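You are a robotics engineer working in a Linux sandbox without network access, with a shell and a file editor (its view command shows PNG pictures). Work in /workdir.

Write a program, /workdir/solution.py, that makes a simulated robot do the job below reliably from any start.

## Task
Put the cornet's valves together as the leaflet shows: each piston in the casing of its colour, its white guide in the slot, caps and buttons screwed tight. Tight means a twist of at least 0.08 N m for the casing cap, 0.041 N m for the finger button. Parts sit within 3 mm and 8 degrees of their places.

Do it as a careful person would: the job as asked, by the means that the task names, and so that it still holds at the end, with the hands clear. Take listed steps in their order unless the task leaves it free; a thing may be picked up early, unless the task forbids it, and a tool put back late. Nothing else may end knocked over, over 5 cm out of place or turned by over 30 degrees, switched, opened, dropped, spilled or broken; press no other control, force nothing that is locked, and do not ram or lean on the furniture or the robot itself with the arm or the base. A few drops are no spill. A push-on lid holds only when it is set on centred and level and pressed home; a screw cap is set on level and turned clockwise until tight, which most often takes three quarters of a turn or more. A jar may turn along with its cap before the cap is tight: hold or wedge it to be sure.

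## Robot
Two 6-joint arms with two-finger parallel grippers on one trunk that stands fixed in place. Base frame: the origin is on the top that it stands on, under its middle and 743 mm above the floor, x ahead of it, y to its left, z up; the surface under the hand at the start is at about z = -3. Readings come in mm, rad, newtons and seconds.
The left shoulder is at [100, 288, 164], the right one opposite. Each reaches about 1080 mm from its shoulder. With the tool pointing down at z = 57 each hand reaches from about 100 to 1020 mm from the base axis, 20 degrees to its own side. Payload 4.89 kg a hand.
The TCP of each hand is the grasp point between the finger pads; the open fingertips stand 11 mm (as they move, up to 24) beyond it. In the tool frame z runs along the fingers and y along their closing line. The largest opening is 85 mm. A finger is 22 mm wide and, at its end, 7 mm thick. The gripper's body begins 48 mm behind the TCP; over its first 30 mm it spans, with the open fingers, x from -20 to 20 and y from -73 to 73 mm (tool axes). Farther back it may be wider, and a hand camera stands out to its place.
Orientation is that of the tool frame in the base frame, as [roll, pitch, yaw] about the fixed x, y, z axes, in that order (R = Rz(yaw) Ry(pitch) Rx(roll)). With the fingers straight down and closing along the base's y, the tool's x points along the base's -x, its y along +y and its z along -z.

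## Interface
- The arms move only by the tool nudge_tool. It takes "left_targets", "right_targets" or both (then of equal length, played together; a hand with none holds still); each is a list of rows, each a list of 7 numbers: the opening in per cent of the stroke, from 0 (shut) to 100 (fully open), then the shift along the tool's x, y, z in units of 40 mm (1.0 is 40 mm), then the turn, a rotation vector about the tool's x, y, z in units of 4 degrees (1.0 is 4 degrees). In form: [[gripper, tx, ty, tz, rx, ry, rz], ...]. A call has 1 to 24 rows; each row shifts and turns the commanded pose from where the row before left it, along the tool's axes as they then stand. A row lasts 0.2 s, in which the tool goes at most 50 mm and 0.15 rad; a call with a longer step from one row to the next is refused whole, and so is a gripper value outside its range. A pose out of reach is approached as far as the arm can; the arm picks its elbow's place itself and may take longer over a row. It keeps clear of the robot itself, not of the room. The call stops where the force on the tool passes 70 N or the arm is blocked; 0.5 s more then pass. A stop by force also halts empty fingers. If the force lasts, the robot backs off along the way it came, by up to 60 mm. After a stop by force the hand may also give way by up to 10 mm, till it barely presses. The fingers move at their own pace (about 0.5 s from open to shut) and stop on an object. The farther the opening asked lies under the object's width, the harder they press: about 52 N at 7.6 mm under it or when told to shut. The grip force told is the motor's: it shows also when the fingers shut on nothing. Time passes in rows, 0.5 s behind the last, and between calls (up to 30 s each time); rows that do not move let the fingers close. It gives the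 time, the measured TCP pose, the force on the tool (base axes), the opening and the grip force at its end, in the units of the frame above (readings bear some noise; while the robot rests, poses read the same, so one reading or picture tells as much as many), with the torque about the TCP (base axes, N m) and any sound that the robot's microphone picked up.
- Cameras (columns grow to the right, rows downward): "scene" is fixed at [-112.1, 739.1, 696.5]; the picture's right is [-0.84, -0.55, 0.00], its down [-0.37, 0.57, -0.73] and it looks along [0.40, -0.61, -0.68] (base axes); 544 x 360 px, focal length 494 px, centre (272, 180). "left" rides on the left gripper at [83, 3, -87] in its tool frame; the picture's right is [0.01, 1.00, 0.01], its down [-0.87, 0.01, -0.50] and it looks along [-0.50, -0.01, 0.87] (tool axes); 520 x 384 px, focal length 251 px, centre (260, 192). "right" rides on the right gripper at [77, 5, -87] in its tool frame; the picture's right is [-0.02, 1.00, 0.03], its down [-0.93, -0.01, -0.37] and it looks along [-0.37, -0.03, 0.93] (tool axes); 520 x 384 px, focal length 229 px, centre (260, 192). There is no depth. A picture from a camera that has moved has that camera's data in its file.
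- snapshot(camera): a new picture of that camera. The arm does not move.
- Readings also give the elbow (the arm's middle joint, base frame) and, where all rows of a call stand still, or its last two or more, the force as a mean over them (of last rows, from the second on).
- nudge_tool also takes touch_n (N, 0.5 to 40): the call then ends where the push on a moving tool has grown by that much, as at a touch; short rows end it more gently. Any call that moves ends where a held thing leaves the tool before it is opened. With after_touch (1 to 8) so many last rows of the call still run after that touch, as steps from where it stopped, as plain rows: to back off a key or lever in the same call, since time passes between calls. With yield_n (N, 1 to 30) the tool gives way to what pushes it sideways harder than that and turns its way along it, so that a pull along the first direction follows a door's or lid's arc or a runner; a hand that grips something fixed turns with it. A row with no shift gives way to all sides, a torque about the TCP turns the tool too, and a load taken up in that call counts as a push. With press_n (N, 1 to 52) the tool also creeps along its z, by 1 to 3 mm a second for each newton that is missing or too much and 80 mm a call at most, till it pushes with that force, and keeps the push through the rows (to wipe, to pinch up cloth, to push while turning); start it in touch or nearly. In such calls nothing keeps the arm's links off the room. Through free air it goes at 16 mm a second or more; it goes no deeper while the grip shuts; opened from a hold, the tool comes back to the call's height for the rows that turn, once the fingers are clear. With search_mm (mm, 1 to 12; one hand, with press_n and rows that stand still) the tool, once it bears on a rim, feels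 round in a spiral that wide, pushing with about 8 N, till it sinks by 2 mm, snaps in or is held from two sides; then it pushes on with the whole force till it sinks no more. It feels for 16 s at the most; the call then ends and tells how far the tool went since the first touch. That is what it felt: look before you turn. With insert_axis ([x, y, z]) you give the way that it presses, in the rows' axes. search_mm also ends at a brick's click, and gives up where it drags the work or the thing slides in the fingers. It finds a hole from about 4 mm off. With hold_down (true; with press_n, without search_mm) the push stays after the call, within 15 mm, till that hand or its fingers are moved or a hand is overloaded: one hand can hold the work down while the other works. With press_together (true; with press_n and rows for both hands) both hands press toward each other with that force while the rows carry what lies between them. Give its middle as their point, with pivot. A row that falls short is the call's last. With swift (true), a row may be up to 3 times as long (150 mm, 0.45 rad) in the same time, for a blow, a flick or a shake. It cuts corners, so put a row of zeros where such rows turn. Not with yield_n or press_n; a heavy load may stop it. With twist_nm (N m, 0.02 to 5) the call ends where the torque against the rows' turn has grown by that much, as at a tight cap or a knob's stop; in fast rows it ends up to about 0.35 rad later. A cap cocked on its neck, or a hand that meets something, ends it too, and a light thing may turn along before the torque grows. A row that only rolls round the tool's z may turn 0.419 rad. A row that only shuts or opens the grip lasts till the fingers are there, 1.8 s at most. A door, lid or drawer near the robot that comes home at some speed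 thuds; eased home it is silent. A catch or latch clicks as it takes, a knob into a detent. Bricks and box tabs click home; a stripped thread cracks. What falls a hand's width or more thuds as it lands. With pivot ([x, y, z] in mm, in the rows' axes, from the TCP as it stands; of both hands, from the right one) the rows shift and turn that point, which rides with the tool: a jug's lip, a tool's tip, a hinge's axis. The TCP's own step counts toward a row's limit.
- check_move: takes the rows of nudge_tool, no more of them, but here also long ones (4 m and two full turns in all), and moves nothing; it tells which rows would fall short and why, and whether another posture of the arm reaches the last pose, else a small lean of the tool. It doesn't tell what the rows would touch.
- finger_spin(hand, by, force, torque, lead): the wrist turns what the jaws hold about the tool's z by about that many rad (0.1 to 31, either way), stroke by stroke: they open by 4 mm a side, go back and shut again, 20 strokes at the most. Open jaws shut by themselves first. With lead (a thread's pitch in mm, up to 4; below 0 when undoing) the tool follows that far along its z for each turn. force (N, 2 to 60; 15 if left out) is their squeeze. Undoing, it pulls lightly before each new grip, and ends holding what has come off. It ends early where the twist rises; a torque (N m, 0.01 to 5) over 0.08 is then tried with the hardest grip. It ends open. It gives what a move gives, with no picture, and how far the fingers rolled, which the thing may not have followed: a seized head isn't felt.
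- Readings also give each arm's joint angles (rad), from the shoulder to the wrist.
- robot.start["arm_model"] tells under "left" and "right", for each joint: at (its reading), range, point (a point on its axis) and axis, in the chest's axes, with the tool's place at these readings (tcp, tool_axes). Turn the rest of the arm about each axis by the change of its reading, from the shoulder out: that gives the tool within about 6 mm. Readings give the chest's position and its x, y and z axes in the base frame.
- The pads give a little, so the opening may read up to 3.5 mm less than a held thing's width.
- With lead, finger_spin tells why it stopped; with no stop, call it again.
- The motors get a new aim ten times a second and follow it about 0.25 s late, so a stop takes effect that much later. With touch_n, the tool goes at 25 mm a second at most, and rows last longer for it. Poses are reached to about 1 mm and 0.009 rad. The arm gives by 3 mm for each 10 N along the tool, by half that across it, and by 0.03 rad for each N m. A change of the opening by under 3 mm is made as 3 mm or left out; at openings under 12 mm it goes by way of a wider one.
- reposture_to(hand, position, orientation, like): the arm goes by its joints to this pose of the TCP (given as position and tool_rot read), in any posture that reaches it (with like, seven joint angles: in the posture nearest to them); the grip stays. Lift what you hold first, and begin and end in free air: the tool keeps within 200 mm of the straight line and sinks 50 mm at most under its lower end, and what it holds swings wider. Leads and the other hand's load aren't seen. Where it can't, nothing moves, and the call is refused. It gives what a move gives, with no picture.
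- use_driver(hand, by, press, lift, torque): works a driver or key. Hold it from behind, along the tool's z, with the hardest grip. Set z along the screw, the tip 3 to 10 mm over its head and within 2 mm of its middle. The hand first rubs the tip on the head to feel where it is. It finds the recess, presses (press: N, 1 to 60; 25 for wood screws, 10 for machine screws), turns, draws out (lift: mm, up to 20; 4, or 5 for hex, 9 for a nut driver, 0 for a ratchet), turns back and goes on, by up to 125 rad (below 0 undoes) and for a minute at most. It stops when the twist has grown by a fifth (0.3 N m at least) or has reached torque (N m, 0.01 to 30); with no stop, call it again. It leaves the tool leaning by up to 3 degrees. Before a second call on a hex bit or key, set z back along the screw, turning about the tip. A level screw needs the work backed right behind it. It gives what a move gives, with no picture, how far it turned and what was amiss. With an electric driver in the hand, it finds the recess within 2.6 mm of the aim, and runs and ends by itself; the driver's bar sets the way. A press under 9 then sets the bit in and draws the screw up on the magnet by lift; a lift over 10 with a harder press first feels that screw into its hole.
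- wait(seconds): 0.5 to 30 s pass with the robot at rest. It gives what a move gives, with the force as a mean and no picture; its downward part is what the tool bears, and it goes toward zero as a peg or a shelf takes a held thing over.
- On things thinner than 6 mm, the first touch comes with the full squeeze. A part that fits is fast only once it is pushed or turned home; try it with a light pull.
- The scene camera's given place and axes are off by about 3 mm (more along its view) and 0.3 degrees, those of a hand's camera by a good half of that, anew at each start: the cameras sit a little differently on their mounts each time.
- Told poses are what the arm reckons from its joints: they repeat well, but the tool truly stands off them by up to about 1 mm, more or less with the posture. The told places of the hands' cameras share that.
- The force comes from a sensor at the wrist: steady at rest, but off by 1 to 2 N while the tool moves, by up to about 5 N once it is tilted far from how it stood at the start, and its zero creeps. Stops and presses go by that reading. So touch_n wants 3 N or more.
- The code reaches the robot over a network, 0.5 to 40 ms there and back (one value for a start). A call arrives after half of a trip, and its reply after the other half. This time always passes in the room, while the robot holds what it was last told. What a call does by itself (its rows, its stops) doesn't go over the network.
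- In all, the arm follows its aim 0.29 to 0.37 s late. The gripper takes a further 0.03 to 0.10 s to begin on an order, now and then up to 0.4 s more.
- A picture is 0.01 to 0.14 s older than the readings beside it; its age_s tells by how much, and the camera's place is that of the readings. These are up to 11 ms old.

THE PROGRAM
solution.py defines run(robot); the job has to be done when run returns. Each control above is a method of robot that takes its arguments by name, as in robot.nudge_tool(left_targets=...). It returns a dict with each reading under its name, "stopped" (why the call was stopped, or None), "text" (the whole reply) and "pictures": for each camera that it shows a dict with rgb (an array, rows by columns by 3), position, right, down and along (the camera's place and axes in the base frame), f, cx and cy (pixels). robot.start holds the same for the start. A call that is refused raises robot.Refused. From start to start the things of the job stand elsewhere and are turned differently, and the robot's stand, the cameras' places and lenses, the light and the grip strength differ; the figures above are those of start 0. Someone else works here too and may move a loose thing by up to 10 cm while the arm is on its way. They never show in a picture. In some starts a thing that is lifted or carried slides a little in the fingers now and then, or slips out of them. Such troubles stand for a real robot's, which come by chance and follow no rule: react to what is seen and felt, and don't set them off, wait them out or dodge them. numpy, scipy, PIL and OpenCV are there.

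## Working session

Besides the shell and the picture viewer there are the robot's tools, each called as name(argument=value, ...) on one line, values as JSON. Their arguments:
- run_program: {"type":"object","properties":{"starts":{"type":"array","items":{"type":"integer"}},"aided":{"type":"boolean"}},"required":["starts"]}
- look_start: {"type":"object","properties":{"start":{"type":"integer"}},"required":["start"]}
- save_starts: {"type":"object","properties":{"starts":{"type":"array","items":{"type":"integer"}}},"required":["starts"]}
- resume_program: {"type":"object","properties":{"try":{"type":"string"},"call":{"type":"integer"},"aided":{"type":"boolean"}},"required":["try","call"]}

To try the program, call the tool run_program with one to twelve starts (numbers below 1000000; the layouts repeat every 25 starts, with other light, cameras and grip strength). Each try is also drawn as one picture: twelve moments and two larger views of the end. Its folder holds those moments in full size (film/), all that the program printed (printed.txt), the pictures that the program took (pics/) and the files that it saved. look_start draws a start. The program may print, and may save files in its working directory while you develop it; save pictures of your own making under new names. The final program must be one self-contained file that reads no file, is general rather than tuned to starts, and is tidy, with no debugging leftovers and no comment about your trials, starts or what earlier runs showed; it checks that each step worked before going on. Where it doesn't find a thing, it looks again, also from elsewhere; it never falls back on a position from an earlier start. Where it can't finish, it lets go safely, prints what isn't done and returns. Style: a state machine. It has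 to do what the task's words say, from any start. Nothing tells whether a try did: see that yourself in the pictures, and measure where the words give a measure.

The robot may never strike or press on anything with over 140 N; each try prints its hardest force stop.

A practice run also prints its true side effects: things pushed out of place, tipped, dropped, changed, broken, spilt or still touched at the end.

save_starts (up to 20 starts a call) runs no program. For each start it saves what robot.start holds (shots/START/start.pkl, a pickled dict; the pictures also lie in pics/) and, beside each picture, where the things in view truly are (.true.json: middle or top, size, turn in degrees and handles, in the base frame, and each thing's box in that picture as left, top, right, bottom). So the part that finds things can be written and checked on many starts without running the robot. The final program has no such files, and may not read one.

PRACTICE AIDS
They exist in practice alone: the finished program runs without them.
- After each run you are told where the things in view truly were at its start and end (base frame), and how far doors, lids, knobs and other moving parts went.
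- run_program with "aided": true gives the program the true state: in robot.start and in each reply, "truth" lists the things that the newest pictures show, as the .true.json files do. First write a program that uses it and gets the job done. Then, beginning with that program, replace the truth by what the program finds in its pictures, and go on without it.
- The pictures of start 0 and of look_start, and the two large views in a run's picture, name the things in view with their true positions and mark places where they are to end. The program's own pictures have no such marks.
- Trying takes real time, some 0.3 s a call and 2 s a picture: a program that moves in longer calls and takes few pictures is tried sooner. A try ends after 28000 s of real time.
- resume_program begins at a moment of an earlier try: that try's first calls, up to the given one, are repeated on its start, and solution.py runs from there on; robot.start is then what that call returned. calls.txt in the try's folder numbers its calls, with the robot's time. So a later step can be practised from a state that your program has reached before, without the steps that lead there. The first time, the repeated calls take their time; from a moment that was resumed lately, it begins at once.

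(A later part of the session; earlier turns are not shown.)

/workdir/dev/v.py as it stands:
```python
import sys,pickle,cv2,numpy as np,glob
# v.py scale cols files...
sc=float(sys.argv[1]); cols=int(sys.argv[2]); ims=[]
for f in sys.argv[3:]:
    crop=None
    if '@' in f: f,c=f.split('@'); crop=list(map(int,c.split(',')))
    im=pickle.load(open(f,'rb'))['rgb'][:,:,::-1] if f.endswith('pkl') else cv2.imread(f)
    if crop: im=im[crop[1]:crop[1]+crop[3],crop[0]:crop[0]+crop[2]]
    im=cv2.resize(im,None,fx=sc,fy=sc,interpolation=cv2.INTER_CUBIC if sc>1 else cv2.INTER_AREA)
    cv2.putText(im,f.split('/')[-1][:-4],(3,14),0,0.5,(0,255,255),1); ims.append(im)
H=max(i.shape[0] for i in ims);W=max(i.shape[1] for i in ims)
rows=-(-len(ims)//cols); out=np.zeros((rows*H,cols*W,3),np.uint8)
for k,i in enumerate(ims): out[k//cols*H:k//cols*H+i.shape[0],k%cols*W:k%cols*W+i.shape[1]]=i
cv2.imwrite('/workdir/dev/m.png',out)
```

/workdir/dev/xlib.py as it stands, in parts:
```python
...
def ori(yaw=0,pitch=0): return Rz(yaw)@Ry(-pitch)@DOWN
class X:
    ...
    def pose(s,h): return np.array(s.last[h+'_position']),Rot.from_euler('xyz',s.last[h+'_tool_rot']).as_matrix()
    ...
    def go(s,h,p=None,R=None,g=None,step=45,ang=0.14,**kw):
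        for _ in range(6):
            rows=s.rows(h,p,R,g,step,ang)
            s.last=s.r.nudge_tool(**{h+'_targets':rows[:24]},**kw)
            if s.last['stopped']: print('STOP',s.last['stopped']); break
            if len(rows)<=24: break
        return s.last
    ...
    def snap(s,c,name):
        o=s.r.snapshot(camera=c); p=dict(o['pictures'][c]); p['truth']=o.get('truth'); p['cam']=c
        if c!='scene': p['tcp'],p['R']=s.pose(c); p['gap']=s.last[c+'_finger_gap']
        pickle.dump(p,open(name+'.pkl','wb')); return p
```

View /workdir/dev/m.png

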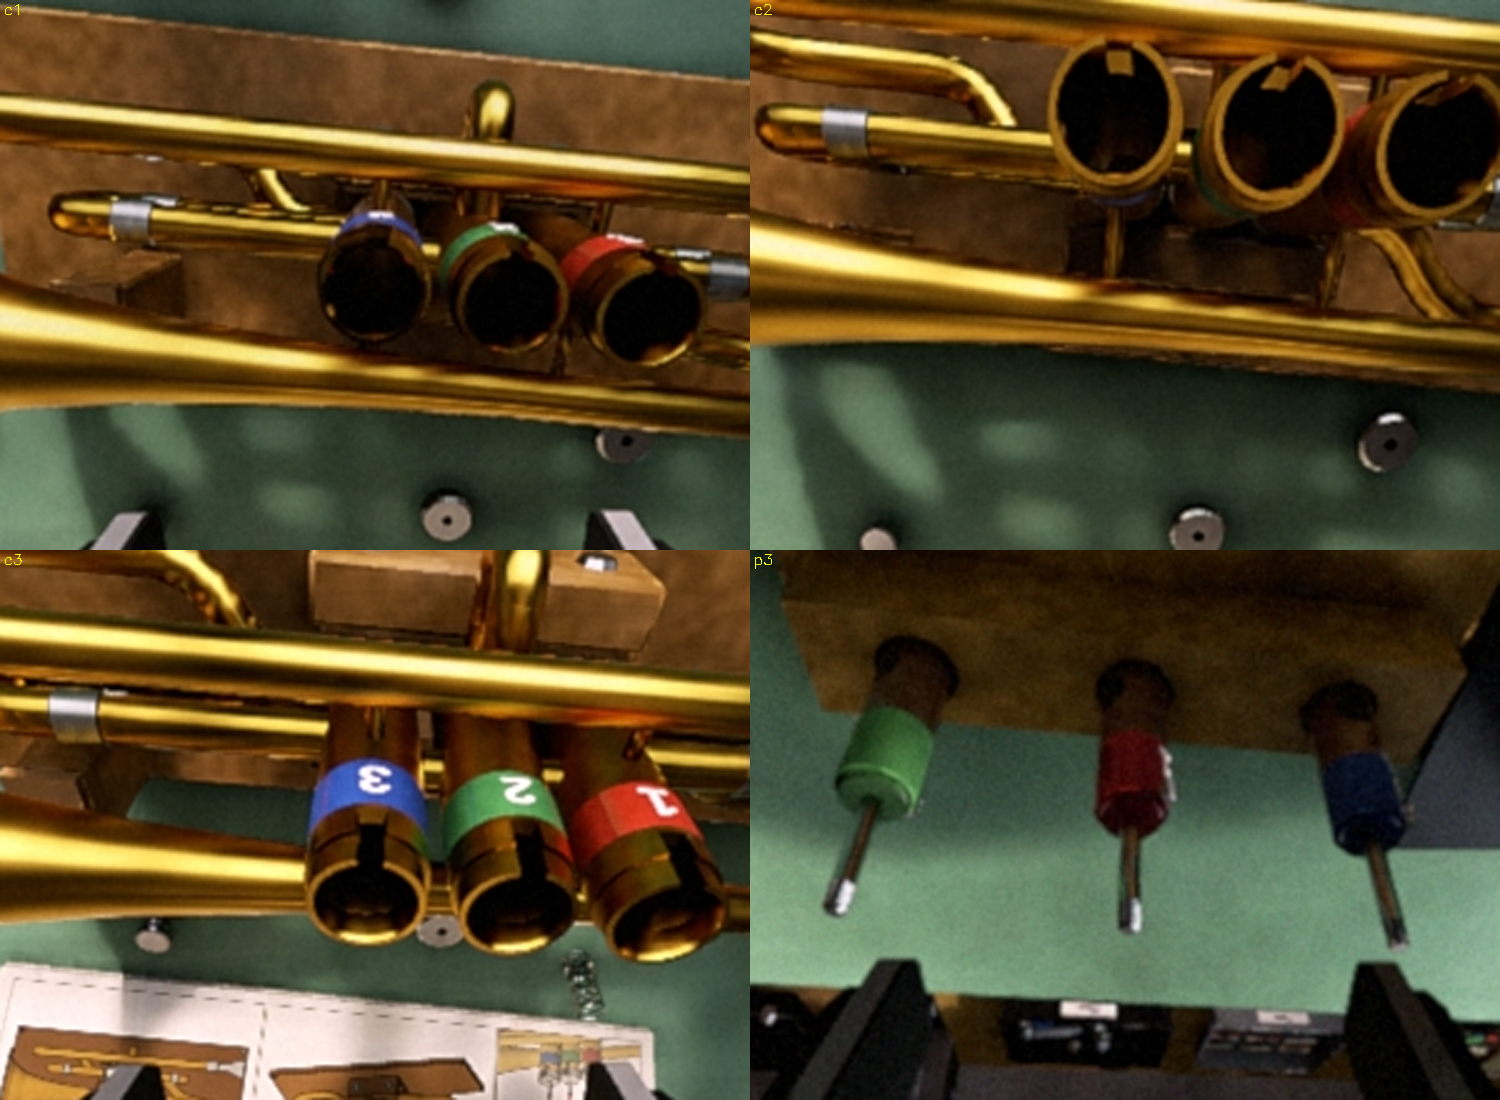

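```bash
cd /workdir; r=runs/005_start0; python3 dev/v.py 1.5 2 $r/k0.pkl $r/k1.pkl $r/s1.pkl $r/b0.pkl
```

```text
(no output)
```

View /workdir/dev/m.png

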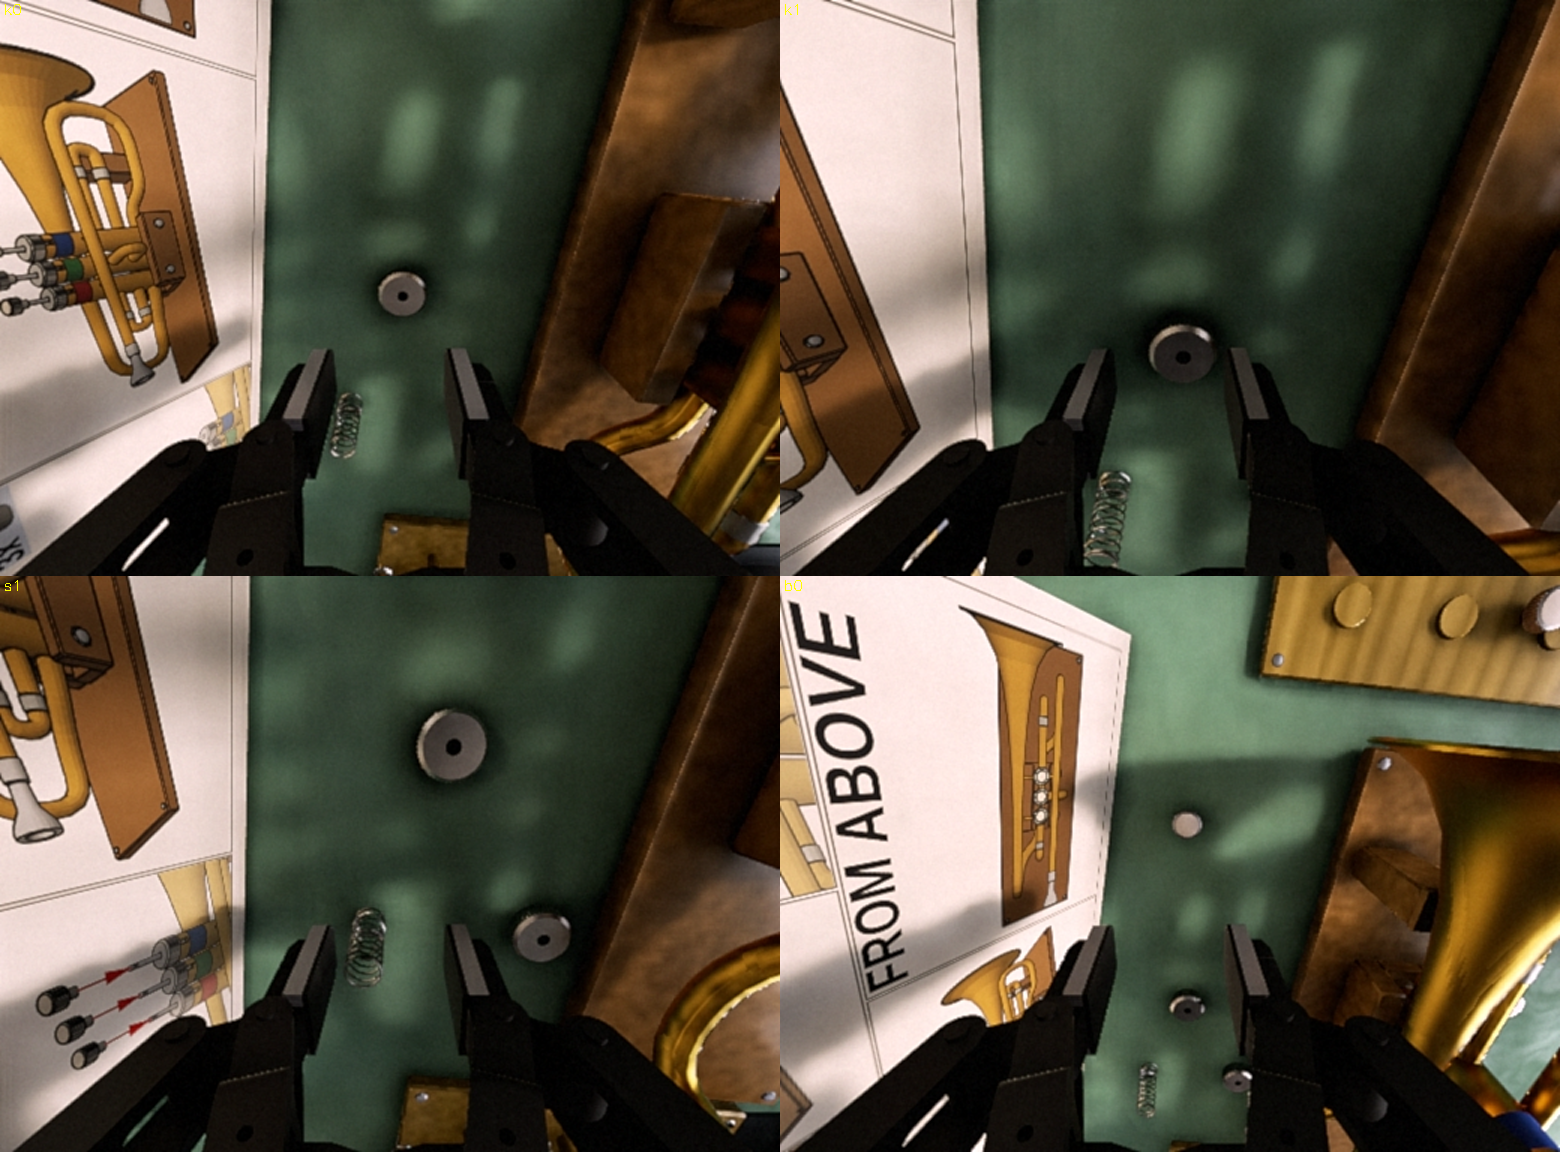

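```bash
cd /workdir; pip list 2>/dev/null | head -30; which gcc cc; cat > dev/kin.py <<'E'
import numpy as np, math
Z=np.array([0,0,1.])
def ik(h,p,R):
    s=1 if h=='left' else -1
    B=np.array([60,420*s,164.]); zt=R[:,2]; C=p-242*zt; r=C-B; rho=math.hypot(r[0],r[1])
    b=math.atan2(r[1],r[0])+s*math.asin(134/rho)
    u=np.array([math.cos(b),math.sin(b),0]); n=-s*np.cross(Z,u)
    d=s*np.cross(n,zt); d/=np.linalg.norm(d)
    W=C-100*d-B; a,c=W@u,W[2]; L=math.hypot(a,c)
    q4=math.acos((L*L-425**2-392**2)/(2*425*392)); q2=math.atan2(a,c)-math.atan2(392*math.sin(q4),425+392*math.cos(q4))
    q5=q2+q4-math.atan2(-d[2],d@u)
    q6=math.acos(zt@n)
    q7=-s*math.atan2(np.cross(-d,R[:,0])@zt,-d@R[:,0])
    return np.array([-s*b,q2,0,q4,q5,q6,q7])
if __name__=='__main__':
    import pickle
    from scipy.spatial.transform import Rotation as Rot
    for st in (0,1,5):
        d=pickle.load(open(f'shots/{st}/start.pkl','rb'))
        for h in('left','right'):
            print(np.round(ik(h,np.array(d[h+'_position']),Rot.from_euler('xyz',d[h+'_tool_rot']).as_matrix()),3),d[h+'_joint angles'])
    for k in 'p0 p1 p2 p3 p4 p5 p6 s0'.split():
        p=pickle.load(open(f'runs/005_start0/{k}.pkl','rb')); print(k,p['tcp'],np.round(ik('left',p['tcp'],p['R']),3))
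    print([ (d['left_joint angles'][0],d['right_joint angles'][0]) for d in [pickle.load(open(f'shots/{st}/start.pkl','rb')) for st in range(25)]])
E
python3 dev/kin.py
cat > dev/e1.py <<'E'
def run(robot):
    x=X(robot)
    for h,s in (('left',1),('right',-1)):
        p,_=x.pose(h); x.go(h,[p[0],p[1],400],ori())
    order=[('left',1),('right',-1)]
    if x.pose('right')[0][1]>-100: order=order[::-1]
    for h,s in order: x.go(h,[520,290*s,400],ori())
    for h,s in (('left',1),('right',-1)):
        for i,(px,py,yaw) in enumerate([(500,280,0),(340,280,0),(300,240,90),(220,150,130),(260,20,0),(400,20,0),(360,40,-90)]):
            x.go(h,[px,py*s,300],ori(yaw*s)); x.snap(h,h[0]+str(i))
        x.go(h,[520,290*s,400],ori())
    x.snap('scene','sc')
E
cat dev/xlib.py dev/e1.py > solution.py
```

```text
[-0.293 -0.907  0.     2.02   1.115  1.572 -0.292] [-0.291, -0.904, 0.0, 2.019, 1.115, 1.571, -0.291]
[0.587 0.235 0.    1.189 1.424 1.569 0.587] [0.586, 0.236, 0.0, 1.189, 1.424, 1.569, 0.588]
[0.364 0.209 0.    1.381 1.59  1.57  0.364] [0.365, 0.208, 0.0, 1.381, 1.59, 1.571, 0.365]
[-0.279 -0.044  0.     1.482  1.438  1.57  -0.278] [-0.279, -0.045, 0.0, 1.484, 1.438, 1.571, -0.279]
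[-0.226  0.117  0.     1.505  1.619  1.57  -0.225] [-0.225, 0.117, 0.0, 1.506, 1.62, 1.569, -0.225]
[0.394 0.242 0.    1.396 1.639 1.573 0.392] [0.394, 0.241, 0.0, 1.398, 1.641, 1.573, 0.393]
p0 [227.9 338.2 334.2] [-0.348 -0.898  0.     2.082  1.181  1.57  -0.347]
p1 [226.  335.8 336.4] [-0.337 -0.901  0.     2.077  1.176  1.569 -0.34 ]
p2 [230.6 344.1 307.1] [-0.39  -0.923  0.     2.157  1.225  1.567 -0.163]
p3 [269.4 400.9 134.6] [-0.062 -0.658  0.     2.617  1.982  2.005  1.504]
p4 [270.5 400.2 134.9] [-0.361 -0.906  0.     2.665  1.931  1.742  0.401]
p5 [270.1 400.2 135.1] [-0.391 -0.94   0.     2.672  1.92   1.718  0.179]
p6 [269.7 399.5 134.8] [-0.391 -0.942  0.     2.673  1.918  1.716  0.171]
s0 [354.2 360.7 156.7] [-0.237 -0.453  0.     2.403  1.924  1.601  3.059]
[(-0.291, 0.586), (0.365, -0.279), (0.115, 0.159), (0.042, 0.152), (0.122, -0.038), (-0.225, 0.394), (-0.002, 0.374), (-0.031, -0.066), (0.4, -0.262), (0.084, 0.269), (0.466, -0.244), (0.335, -0.103), (0.171, 0.197), (0.066, 0.426), (-0.175, 0.262), (0.141, 0.157), (0.295, -0.162), (-0.353, 0.367), (0.188, 0.168), (0.401, -0.04), (-0.595, 0.602), (0.154, 0.103), (0.335, -0.031), (-0.099, 0.403), (0.227, -0.002)]
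which: no gcc in (/usr/local/sbin:/usr/local/bin:/usr/sbin:/usr/bin:/sbin:/bin)
which: no cc in (/usr/local/sbin:/usr/local/bin:/usr/sbin:/usr/bin:/sbin:/bin)
```

run_program(starts=[0,3], aided=true)

```text
start 0: the program ran to its end; ended at 44 s after 35 calls; force stops 0; side effects: none; picture: runs/006_start0/film.png
truly, at the start (base frame, mm): valve spring middle [365.0, 354.0, 25.0], turned 161.0 degrees; red piston middle [270.0, 401.0, 61.0], turned -62.0 degrees; valve spring middle [381.0, 183.0, 17.0], turned -51.0 degrees; green piston middle [330.0, 396.0, 61.0], turned -147.0 degrees; valve spring middle [288.0, 321.0, 25.0], turned -89.0 degrees; blue piston middle [211.0, 408.0, 61.0], turned -77.0 degrees; casing cap middle [299.0, 188.0, 3.0], turned 28.0 degrees; finger button middle [345.0, -57.0, 5.0], turned 66.0 degrees; casing cap middle [345.0, 101.0, 3.0], turned -167.0 degrees; casing cap middle [91.0, 96.0, 3.0], turned -67.0 degrees; finger button middle [168.0, -165.0, 13.0], turned 169.0 degrees; leaflet middle [510.0, 26.0, 130.0], turned -101.0 degrees
truly, at the end (base frame, mm): valve spring middle [365.0, 354.0, 25.0], turned 161.0 degrees; red piston middle [270.0, 401.0, 61.0], turned -62.0 degrees; valve spring middle [381.0, 183.0, 17.0], turned -51.0 degrees; green piston middle [330.0, 396.0, 61.0], turned -147.0 degrees; valve spring middle [288.0, 321.0, 25.0], turned -89.0 degrees; blue piston middle [211.0, 408.0, 61.0], turned -77.0 degrees; casing cap middle [299.0, 188.0, 3.0], turned 28.0 degrees; finger button middle [345.0, -57.0, 5.0], turned 66.0 degrees; casing cap middle [345.0, 101.0, 3.0], turned -167.0 degrees; casing cap middle [91.0, 96.0, 3.0], turned -67.0 degrees; leaflet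 middle [510.0, 26.0, 130.0], turned -101.0 degrees

start 3: the program ran to its end; ended at 42 s after 35 calls; force stops 0; side effects: none; picture: runs/006_start3/film.png
truly, at the start (base frame, mm): valve spring middle [69.0, 182.0, 15.0], turned -41.0 degrees; red piston middle [259.0, 393.0, 59.0], turned -60.0 degrees; green piston middle [200.0, 399.0, 59.0], turned -145.0 degrees; blue piston middle [318.0, 389.0, 59.0], turned -75.0 degrees; casing cap middle [164.0, -335.0, 2.0], turned -86.0 degrees; finger button middle [69.0, -146.0, 4.0], turned -90.0 degrees; casing cap middle [196.0, -193.0, 10.0], turned -98.0 degrees; finger button middle [317.0, -257.0, 5.0], turned 91.0 degrees; casing cap middle [60.0, -246.0, 2.0], turned 66.0 degrees; leaflet middle [437.0, -8.0, 129.0], turned -91.0 degrees
truly, at the end (base frame, mm): valve spring middle [69.0, 182.0, 15.0], turned -41.0 degrees; red piston middle [259.0, 393.0, 59.0], turned -60.0 degrees; valve spring middle [295.0, 99.0, 15.0], turned 136.0 degrees; green piston middle [200.0, 399.0, 59.0], turned -145.0 degrees; blue piston middle [318.0, 389.0, 59.0], turned -75.0 degrees; casing cap middle [164.0, -335.0, 2.0], turned -86.0 degrees; finger button middle [69.0, -146.0, 4.0], turned -90.0 degrees; casing cap middle [196.0, -193.0, 10.0], turned -98.0 degrees; finger button middle [317.0, -257.0, 5.0], turned 91.0 degrees; casing cap middle [60.0, -246.0, 2.0], turned 66.0 degrees; finger button middle [263.0, 24.0, 5.0], turned -83.0 degrees; leaflet middle [437.0, -8.0, 129.0], turned -91.0 degrees
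```

```bash
cd /workdir; r=$(ls -d runs/*_start3|tail -1); python3 dev/v.py 0.8 4 $r/l?.pkl $r/sc.pkl $r/r?.pkl
```

```text
(no output)
```

View /workdir/dev/m.png

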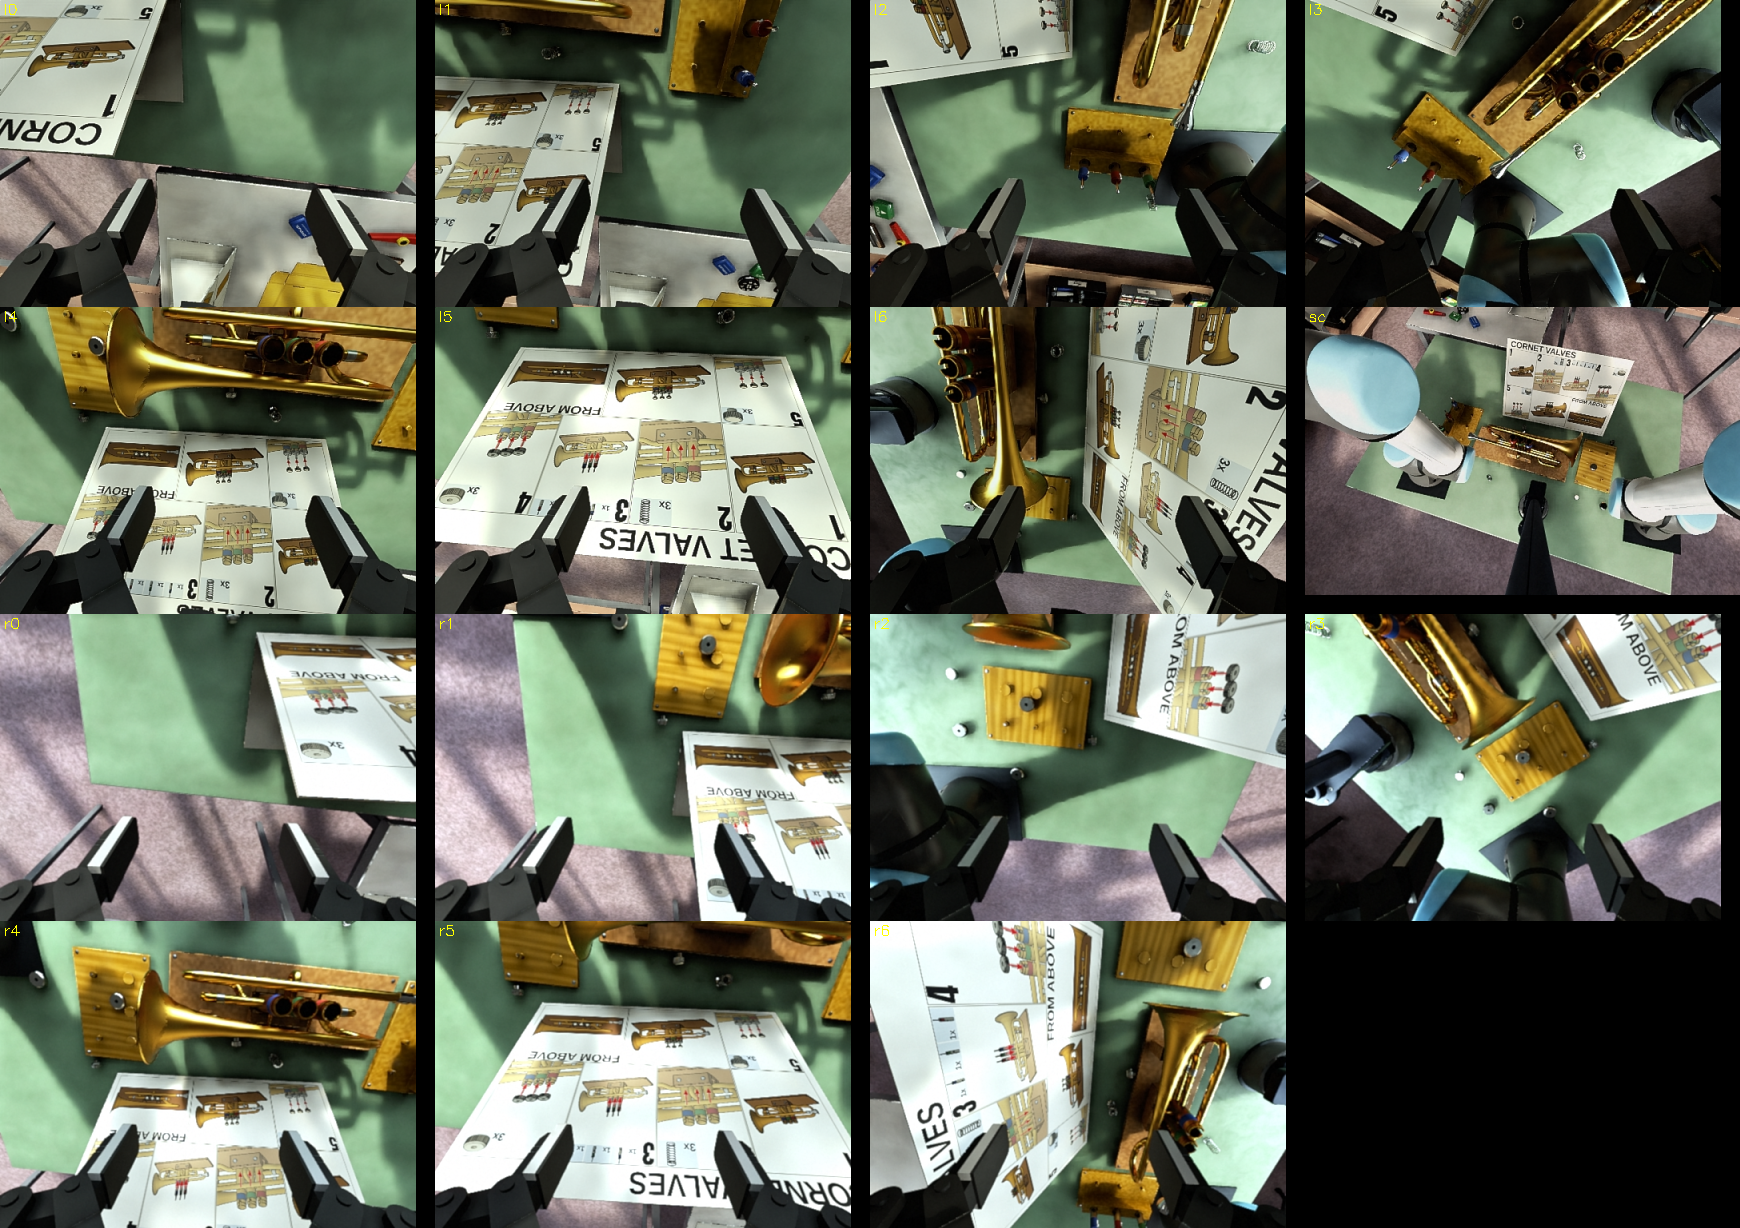

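```bash
cd /workdir; cat > dev/e1.py <<'E'
def run(robot):
    x=X(robot)
    for h,s in (('left',1),('right',-1)):
        p,_=x.pose(h); x.go(h,[p[0],p[1],400],ori())
    order=[('left',1),('right',-1)]
    if x.pose('right')[0][1]>-100: order=order[::-1]
    for h,s in order: x.go(h,[520,290*s,400],ori())
    for h,s in (('left',1),('right',-1)):
        for i,(px,py,yaw) in enumerate([(500,280,30),(330,280,60),(200,170,110),(230,50,0),(130,140,-150),(350,80,-180),(400,280,-130),(270,275,-80)]):
            x.go(h,[px,py*s,305],ori(yaw*s)); x.snap(h,h[0]+str(i))
            if i==3: x.go(h,[230,140*s,305],ori(-70*s))
        x.go(h,[520,290*s,400],ori())
    x.snap('scene','sc')
E
cat dev/xlib.py dev/e1.py > solution.py
```

```text
(no output)
```

run_program(starts=[0,1,2,3,4,5,6,7,8,9,10,11], aided=true)

```text
start 0: the program ran to its end; ended at 51 s after 41 calls; force stops 0; side effects: none; picture: runs/007_start0/film.png
truly, at the start (base frame, mm): valve spring middle [365.0, 354.0, 25.0], turned 161.0 degrees; red piston middle [270.0, 401.0, 61.0], turned -62.0 degrees; valve spring middle [381.0, 183.0, 17.0], turned -51.0 degrees; green piston middle [330.0, 396.0, 61.0], turned -147.0 degrees; valve spring middle [288.0, 321.0, 25.0], turned -89.0 degrees; blue piston middle [211.0, 408.0, 61.0], turned -77.0 degrees; casing cap middle [299.0, 188.0, 3.0], turned 28.0 degrees; finger button middle [345.0, -57.0, 5.0], turned 66.0 degrees; casing cap middle [345.0, 101.0, 3.0], turned -167.0 degrees; casing cap middle [91.0, 96.0, 3.0], turned -67.0 degrees; finger button middle [168.0, -165.0, 13.0], turned 169.0 degrees; leaflet middle [510.0, 26.0, 130.0], turned -101.0 degrees
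truly, at the end (base frame, mm): valve spring middle [365.0, 354.0, 25.0], turned 161.0 degrees; red piston middle [270.0, 401.0, 61.0], turned -62.0 degrees; valve spring middle [381.0, 183.0, 17.0], turned -51.0 degrees; green piston middle [330.0, 396.0, 61.0], turned -147.0 degrees; valve spring middle [288.0, 321.0, 25.0], turned -89.0 degrees; blue piston middle [211.0, 408.0, 61.0], turned -77.0 degrees; casing cap middle [299.0, 188.0, 3.0], turned 28.0 degrees; finger button middle [345.0, -57.0, 5.0], turned 66.0 degrees; casing cap middle [345.0, 101.0, 3.0], turned -167.0 degrees; casing cap middle [91.0, 96.0, 3.0], turned -67.0 degrees; leaflet middle [510.0, 26.0, 130.0], turned -101.0 degrees

start 1: the program ran to its end; ended at 50 s after 41 calls; force stops 0; side effects: none; picture: runs/007_start1/film.png
truly, at the start (base frame, mm): valve spring middle [171.0, 16.0, 13.0], turned -179.0 degrees; red piston middle [319.0, 298.0, 57.0], turned -59.0 degrees; valve spring middle [347.0, -32.0, 13.0], turned -81.0 degrees; green piston middle [260.0, 303.0, 57.0], turned -144.0 degrees; valve spring middle [141.0, -39.0, 13.0], turned -102.0 degrees; blue piston middle [379.0, 293.0, 57.0], turned -74.0 degrees; casing cap middle [195.0, -252.0, 7.0], turned -129.0 degrees; finger button middle [255.0, -251.0, 10.0], turned 33.0 degrees; casing cap middle [269.0, -392.0, -1.0], turned 178.0 degrees; finger button middle [245.0, -301.0, 10.0], turned -29.0 degrees; casing cap middle [150.0, -127.0, -1.0], turned 86.0 degrees; finger button middle [421.0, -281.0, 2.0], turned 77.0 degrees; leaflet middle [542.0, 27.0, 127.0], turned -99.0 degrees
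truly, at the end (base frame, mm): valve spring middle [171.0, 16.0, 13.0], turned -179.0 degrees; red piston middle [319.0, 298.0, 57.0], turned -59.0 degrees; valve spring middle [347.0, -32.0, 13.0], turned -81.0 degrees; green piston middle [260.0, 303.0, 57.0], turned -144.0 degrees; valve spring middle [141.0, -39.0, 13.0], turned -102.0 degrees; blue piston middle [379.0, 293.0, 57.0], turned -74.0 degrees; casing cap middle [195.0, -252.0, 7.0], turned -129.0 degrees; finger button middle [255.0, -251.0, 10.0], turned 33.0 degrees; casing cap middle [269.0, -392.0, -1.0], turned 178.0 degrees; finger button middle [245.0, -301.0, 10.0], turned -29.0 degrees; casing cap middle [150.0, -127.0, -1.0], turned 86.0 degrees; finger button middle [421.0, -281.0, 2.0], turned 77.0 degrees; leaflet middle [542.0, 27.0, 127.0], turned -99.0 degrees

start 2: the program ran to its end; ended at 49 s after 41 calls; force stops 0; side effects: none; picture: runs/007_start2/film.png
truly, at the start (base frame, mm): red piston middle [230.0, 252.0, 58.0], turned -50.0 degrees; green piston middle [285.0, 258.0, 58.0], turned -135.0 degrees; valve spring middle [327.0, 83.0, 17.0], turned 172.0 degrees; blue piston middle [176.0, 248.0, 58.0], turned -65.0 degrees; casing cap middle [88.0, -69.0, 4.0], turned -60.0 degrees; casing cap middle [487.0, -402.0, 4.0], turned 127.0 degrees; finger button middle [373.0, -427.0, 7.0], turned 82.0 degrees; casing cap middle [380.0, 53.0, 4.0], turned -71.0 degrees; leaflet middle [529.0, 37.0, 132.0], turned -87.0 degrees
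truly, at the end (base frame, mm): valve spring middle [240.0, 339.0, 17.0], turned 28.0 degrees; red piston middle [230.0, 252.0, 58.0], turned -50.0 degrees; valve spring middle [291.0, -43.0, 17.0], turned 111.0 degrees; green piston middle [285.0, 258.0, 58.0], turned -135.0 degrees; valve spring middle [327.0, 83.0, 17.0], turned 172.0 degrees; blue piston middle [176.0, 248.0, 58.0], turned -65.0 degrees; casing cap middle [88.0, -69.0, 4.0], turned -60.0 degrees; casing cap middle [487.0, -402.0, 4.0], turned 127.0 degrees; finger button middle [373.0, -427.0, 7.0], turned 82.0 degrees; casing cap middle [380.0, 53.0, 4.0], turned -71.0 degrees; finger button middle [146.0, -167.0, 8.0], turned -85.0 degrees; leaflet middle [529.0, 37.0, 132.0], turned -87.0 degrees

start 3: the program ran to its end; ended at 50 s after 41 calls; force stops 0; side effects: none; picture: runs/007_start3/film.png
truly, at the start (base frame, mm): valve spring middle [69.0, 182.0, 15.0], turned -41.0 degrees; red piston middle [259.0, 393.0, 59.0], turned -60.0 degrees; green piston middle [200.0, 399.0, 59.0], turned -145.0 degrees; blue piston middle [318.0, 389.0, 59.0], turned -75.0 degrees; casing cap middle [164.0, -335.0, 2.0], turned -86.0 degrees; finger button middle [69.0, -146.0, 4.0], turned -90.0 degrees; casing cap middle [196.0, -193.0, 10.0], turned -98.0 degrees; finger button middle [317.0, -257.0, 5.0], turned 91.0 degrees; casing cap middle [60.0, -246.0, 2.0], turned 66.0 degrees; leaflet middle [437.0, -8.0, 129.0], turned -91.0 degrees
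truly, at the end (base frame, mm): valve spring middle [69.0, 182.0, 15.0], turned -41.0 degrees; red piston middle [259.0, 393.0, 59.0], turned -60.0 degrees; valve spring middle [295.0, 99.0, 15.0], turned 136.0 degrees; green piston middle [200.0, 399.0, 59.0], turned -145.0 degrees; blue piston middle [318.0, 389.0, 59.0], turned -75.0 degrees; finger button middle [69.0, -146.0, 4.0], turned -90.0 degrees; casing cap middle [196.0, -193.0, 10.0], turned -98.0 degrees; finger button middle [317.0, -257.0, 5.0], turned 91.0 degrees; casing cap middle [60.0, -246.0, 2.0], turned 66.0 degrees; finger button middle [263.0, 24.0, 5.0], turned -83.0 degrees; leaflet middle [437.0, -8.0, 129.0], turned -91.0 degrees

start 4: the program ran to its end; ended at 48 s after 41 calls; force stops 0; side effects: none; picture: runs/007_start4/film.png
truly, at the start (base frame, mm): red piston middle [205.0, 342.0, 56.0], turned -53.0 degrees; green piston middle [259.0, 344.0, 56.0], turned -138.0 degrees; blue piston middle [314.0, 346.0, 56.0], turned -68.0 degrees; casing cap middle [385.0, -146.0, 3.0], turned 58.0 degrees; casing cap middle [164.0, -157.0, 3.0], turned -98.0 degrees; finger button middle [375.0, -80.0, 5.0], turned -83.0 degrees; leaflet middle [531.0, 33.0, 131.0], turned -88.0 degrees
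truly, at the end (base frame, mm): valve spring middle [322.0, 151.0, 16.0], turned 126.0 degrees; red piston middle [205.0, 342.0, 56.0], turned -53.0 degrees; green piston middle [259.0, 344.0, 56.0], turned -138.0 degrees; valve spring middle [140.0, 3.0, 16.0], turned -134.0 degrees; blue piston middle [314.0, 346.0, 56.0], turned -68.0 degrees; casing cap middle [345.0, -334.0, 3.0], turned -32.0 degrees; finger button middle [338.0, -115.0, 5.0], turned 113.0 degrees; casing cap middle [385.0, -146.0, 3.0], turned 58.0 degrees; finger button middle [137.0, -251.0, 5.0], turned -17.0 degrees; casing cap middle [164.0, -157.0, 3.0], turned -98.0 degrees; finger button middle [375.0, -80.0, 5.0], turned -83.0 degrees; leaflet middle [531.0, 33.0, 131.0], turned -88.0 degrees

start 5: the program ran to its end; ended at 51 s after 41 calls; force stops 0; side effects: none; picture: runs/007_start5/film.png
truly, at the start (base frame, mm): red piston middle [279.0, 307.0, 54.0], turned -52.0 degrees; green piston middle [220.0, 305.0, 54.0], turned -137.0 degrees; blue piston middle [338.0, 310.0, 54.0], turned -67.0 degrees; casing cap middle [124.0, -97.0, -3.0], turned -121.0 degrees; finger button middle [432.0, -207.0, -1.0], turned -150.0 degrees; finger button middle [438.0, -362.0, -1.0], turned 39.0 degrees; casing cap middle [348.0, -218.0, 2.0], turned -66.0 degrees; leaflet middle [564.0, 125.0, 124.0], turned -84.0 degrees; pick tin middle [779.0, 570.0, 1.0], turned -77.0 degrees; earplug case middle [851.0, 464.0, 2.0], turned 163.0 degrees
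truly, at the end (base frame, mm): valve spring middle [335.0, 426.0, 11.0], turned -67.0 degrees; red piston middle [279.0, 307.0, 54.0], turned -52.0 degrees; green piston middle [220.0, 305.0, 54.0], turned -137.0 degrees; valve spring middle [283.0, 263.0, 19.0], turned -63.0 degrees; blue piston middle [338.0, 310.0, 54.0], turned -67.0 degrees; casing cap middle [124.0, -97.0, -3.0], turned -121.0 degrees; finger button middle [432.0, -207.0, -1.0], turned -150.0 degrees; casing cap middle [230.0, -339.0, 5.0], turned -77.0 degrees; finger button middle [438.0, -362.0, -1.0], turned 39.0 degrees; casing cap middle [348.0, -218.0, 2.0], turned -66.0 degrees; finger button middle [332.0, -104.0, -1.0], turned -74.0 degrees; leaflet middle [564.0, 125.0, 124.0], turned -84.0 degrees

start 6: the program ran to its end; ended at 49 s after 41 calls; force stops 0; side effects: none; picture: runs/007_start6/film.png
truly, at the start (base frame, mm): valve spring middle [331.0, 147.0, 8.0], turned -114.0 degrees; red piston middle [235.0, 356.0, 47.0], turned -60.0 degrees; valve spring middle [372.0, 429.0, 8.0], turned -121.0 degrees; green piston middle [340.0, 348.0, 47.0], turned -145.0 degrees; valve spring middle [392.0, 35.0, 8.0], turned 61.0 degrees; blue piston middle [288.0, 352.0, 47.0], turned -75.0 degrees; casing cap middle [374.0, -93.0, -5.0], turned 56.0 degrees; finger button middle [331.0, -90.0, -3.0], turned -142.0 degrees; finger button middle [165.0, -139.0, -3.0], turned -83.0 degrees; casing cap middle [305.0, -37.0, -5.0], turned -29.0 degrees; finger button middle [99.0, -113.0, -3.0], turned -108.0 degrees; leaflet middle [547.0, -19.0, 123.0], turned -103.0 degrees
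truly, at the end (base frame, mm): valve spring middle [331.0, 147.0, 8.0], turned -114.0 degrees; red piston middle [235.0, 356.0, 47.0], turned -60.0 degrees; valve spring middle [372.0, 429.0, 8.0], turned -121.0 degrees; green piston middle [340.0, 348.0, 47.0], turned -145.0 degrees; valve spring middle [392.0, 35.0, 8.0], turned 61.0 degrees; blue piston middle [288.0, 352.0, 47.0], turned -75.0 degrees; casing cap middle [374.0, -93.0, -5.0], turned 56.0 degrees; finger button middle [331.0, -90.0, -3.0], turned -142.0 degrees; finger button middle [165.0, -139.0, -3.0], turned -83.0 degrees; casing cap middle [305.0, -37.0, -5.0], turned -29.0 degrees; finger button middle [99.0, -113.0, -3.0], turned -108.0 degrees; leaflet middle [547.0, -19.0, 123.0], turned -103.0 degrees

start 7: the program ran to its end; ended at 50 s after 41 calls; force stops 0; side effects: none; picture: runs/007_start7/film.png
truly, at the start (base frame, mm): valve spring middle [480.0, 222.0, 12.0], turned -178.0 degrees; red piston middle [204.0, 366.0, 52.0], turned -53.0 degrees; valve spring middle [384.0, 14.0, 12.0], turned 80.0 degrees; green piston middle [310.0, 371.0, 52.0], turned -138.0 degrees; valve spring middle [41.0, 221.0, 12.0], turned 14.0 degrees; blue piston middle [258.0, 368.0, 52.0], turned -68.0 degrees; casing cap middle [268.0, -386.0, 0.0], turned -176.0 degrees; casing cap middle [298.0, -264.0, 8.0], turned -50.0 degrees; casing cap middle [391.0, -123.0, 0.0], turned 156.0 degrees; leaflet middle [558.0, -21.0, 128.0], turned -92.0 degrees
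truly, at the end (base frame, mm): valve spring middle [480.0, 222.0, 12.0], turned -178.0 degrees; red piston middle [204.0, 366.0, 52.0], turned -53.0 degrees; valve spring middle [384.0, 14.0, 12.0], turned 80.0 degrees; green piston middle [310.0, 371.0, 52.0], turned -138.0 degrees; valve spring middle [41.0, 221.0, 12.0], turned 14.0 degrees; blue piston middle [258.0, 368.0, 52.0], turned -68.0 degrees; casing cap middle [268.0, -386.0, 0.0], turned -176.0 degrees; finger button middle [379.0, -47.0, 2.0], turned -72.0 degrees; casing cap middle [298.0, -264.0, 8.0], turned -50.0 degrees; casing cap middle [391.0, -123.0, 0.0], turned 156.0 degrees; finger button middle [154.0, -277.0, 2.0], turned -163.0 degrees; leaflet middle [558.0, -21.0, 128.0], turned -92.0 degrees

start 8: the program ran to its end; ended at 51 s after 41 calls; force stops 0; side effects: none; picture: runs/007_start8/film.png
truly, at the start (base frame, mm): red piston middle [236.0, 265.0, 45.0], turned -50.0 degrees; green piston middle [287.0, 271.0, 45.0], turned -135.0 degrees; valve spring middle [479.0, 228.0, 7.0], turned -56.0 degrees; blue piston middle [185.0, 260.0, 45.0], turned -65.0 degrees; finger button middle [400.0, -435.0, -3.0], turned -53.0 degrees; casing cap middle [53.0, -133.0, -5.0], turned 99.0 degrees; leaflet middle [505.0, -32.0, 123.0], turned -93.0 degrees
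truly, at the end (base frame, mm): valve spring middle [319.0, -20.0, 7.0], turned 88.0 degrees; red piston middle [236.0, 265.0, 45.0], turned -50.0 degrees; valve spring middle [305.0, 113.0, 7.0], turned -111.0 degrees; green piston middle [287.0, 271.0, 45.0], turned -135.0 degrees; valve spring middle [479.0, 228.0, 7.0], turned -56.0 degrees; blue piston middle [185.0, 260.0, 45.0], turned -65.0 degrees; finger button middle [400.0, -435.0, -3.0], turned -53.0 degrees; casing cap middle [53.0, -133.0, -5.0], turned 99.0 degrees; finger button middle [136.0, -175.0, -3.0], turned 157.0 degrees; leaflet middle [505.0, -32.0, 123.0], turned -93.0 degrees

start 9: the program ran to its end; ended at 50 s after 41 calls; force stops 0; side effects: none; picture: runs/007_start9/film.png
truly, at the start (base frame, mm): valve spring middle [346.0, 114.0, 11.0], turned -169.0 degrees; red piston middle [311.0, 362.0, 50.0], turned -55.0 degrees; valve spring middle [370.0, 443.0, 11.0], turned -166.0 degrees; green piston middle [257.0, 363.0, 50.0], turned -140.0 degrees; valve spring middle [122.0, 84.0, 11.0], turned 45.0 degrees; blue piston middle [204.0, 362.0, 50.0], turned -70.0 degrees; casing cap middle [146.0, -338.0, -2.0], turned -42.0 degrees; casing cap middle [321.0, -388.0, -2.0], turned -9.0 degrees; finger button middle [380.0, -116.0, 0.0], turned -93.0 degrees; casing cap middle [81.0, -63.0, -2.0], turned 122.0 degrees; finger button middle [304.0, 38.0, 0.0], turned -92.0 degrees; leaflet middle [487.0, 133.0, 126.0], turned -89.0 degrees
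truly, at the end (base frame, mm): valve spring middle [346.0, 114.0, 11.0], turned -169.0 degrees; red piston middle [311.0, 362.0, 50.0], turned -55.0 degrees; valve spring middle [370.0, 443.0, 11.0], turned -166.0 degrees; green piston middle [257.0, 363.0, 50.0], turned -140.0 degrees; valve spring middle [122.0, 84.0, 11.0], turned 45.0 degrees; blue piston middle [204.0, 362.0, 50.0], turned -70.0 degrees; casing cap middle [146.0, -338.0, -2.0], turned -42.0 degrees; casing cap middle [321.0, -388.0, -2.0], turned -9.0 degrees; finger button middle [380.0, -116.0, 0.0], turned -93.0 degrees; casing cap middle [81.0, -63.0, -2.0], turned 122.0 degrees; finger button middle [304.0, 38.0, 0.0], turned -92.0 degrees; leaflet middle [487.0, 133.0, 126.0], turned -89.0 degrees

start 10: the program ran to its end; ended at 50 s after 41 calls; force stops 0; side effects: none; picture: runs/007_start10/film.png
truly, at the start (base frame, mm): valve spring middle [112.0, 44.0, 11.0], turned -94.0 degrees; red piston middle [310.0, 293.0, 54.0], turned -52.0 degrees; green piston middle [251.0, 290.0, 54.0], turned -137.0 degrees; valve spring middle [123.0, 165.0, 11.0], turned 141.0 degrees; blue piston middle [193.0, 286.0, 54.0], turned -67.0 degrees; casing cap middle [271.0, -310.0, 5.0], turned -47.0 degrees; finger button middle [307.0, -392.0, -1.0], turned -55.0 degrees; casing cap middle [531.0, -334.0, -3.0], turned -144.0 degrees; finger button middle [349.0, -248.0, 7.0], turned -75.0 degrees; casing cap middle [281.0, -420.0, -3.0], turned -68.0 degrees; finger button middle [318.0, -35.0, -1.0], turned 27.0 degrees; leaflet middle [516.0, 18.0, 124.0], turned -93.0 degrees
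truly, at the end (base frame, mm): valve spring middle [112.0, 44.0, 11.0], turned -94.0 degrees; red piston middle [310.0, 293.0, 54.0], turned -52.0 degrees; valve spring middle [51.0, 283.0, 11.0], turned -52.0 degrees; green piston middle [251.0, 290.0, 54.0], turned -137.0 degrees; valve spring middle [123.0, 165.0, 11.0], turned 141.0 degrees; blue piston middle [193.0, 286.0, 54.0], turned -67.0 degrees; casing cap middle [271.0, -310.0, 5.0], turned -47.0 degrees; casing cap middle [531.0, -334.0, -3.0], turned -144.0 degrees; finger button middle [349.0, -248.0, 7.0], turned -75.0 degrees; casing cap middle [281.0, -420.0, -3.0], turned -68.0 degrees; finger button middle [318.0, -35.0, -1.0], turned 27.0 degrees; leaflet middle [516.0, 18.0, 124.0], turned -93.0 degrees

start 11: the program ran to its end; ended at 50 s after 41 calls; force stops 0; side effects: none; picture: runs/007_start11/film.png
truly, at the start (base frame, mm): valve spring middle [111.0, 71.0, 18.0], turned 67.0 degrees; red piston middle [221.0, 353.0, 61.0], turned -61.0 degrees; green piston middle [338.0, 341.0, 61.0], turned -146.0 degrees; valve spring middle [362.0, 41.0, 18.0], turned -94.0 degrees; blue piston middle [280.0, 347.0, 61.0], turned -76.0 degrees; casing cap middle [350.0, -292.0, 4.0], turned -93.0 degrees; casing cap middle [6.0, -215.0, 4.0], turned 49.0 degrees; leaflet middle [503.0, 15.0, 131.0], turned -101.0 degrees
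truly, at the end (base frame, mm): valve spring middle [111.0, 71.0, 18.0], turned 67.0 degrees; red piston middle [221.0, 353.0, 61.0], turned -61.0 degrees; valve spring middle [25.0, 257.0, 18.0], turned -41.0 degrees; green piston middle [338.0, 341.0, 61.0], turned -146.0 degrees; valve spring middle [362.0, 41.0, 18.0], turned -94.0 degrees; blue piston middle [280.0, 347.0, 61.0], turned -76.0 degrees; casing cap middle [350.0, -292.0, 4.0], turned -93.0 degrees; finger button middle [63.0, -291.0, 6.0], turned 62.0 degrees; casing cap middle [6.0, -215.0, 4.0], turned 49.0 degrees; finger button middle [263.0, -199.0, 14.0], turned 124.0 degrees; leaflet middle [503.0, 15.0, 131.0], turned -101.0 degrees
```

```bash
cd /workdir; r=$(ls -d runs/*_start5|tail -1); python3 dev/v.py 0.8 4 $r/l?.pkl $r/r?.pkl
```

```text
(no output)
```

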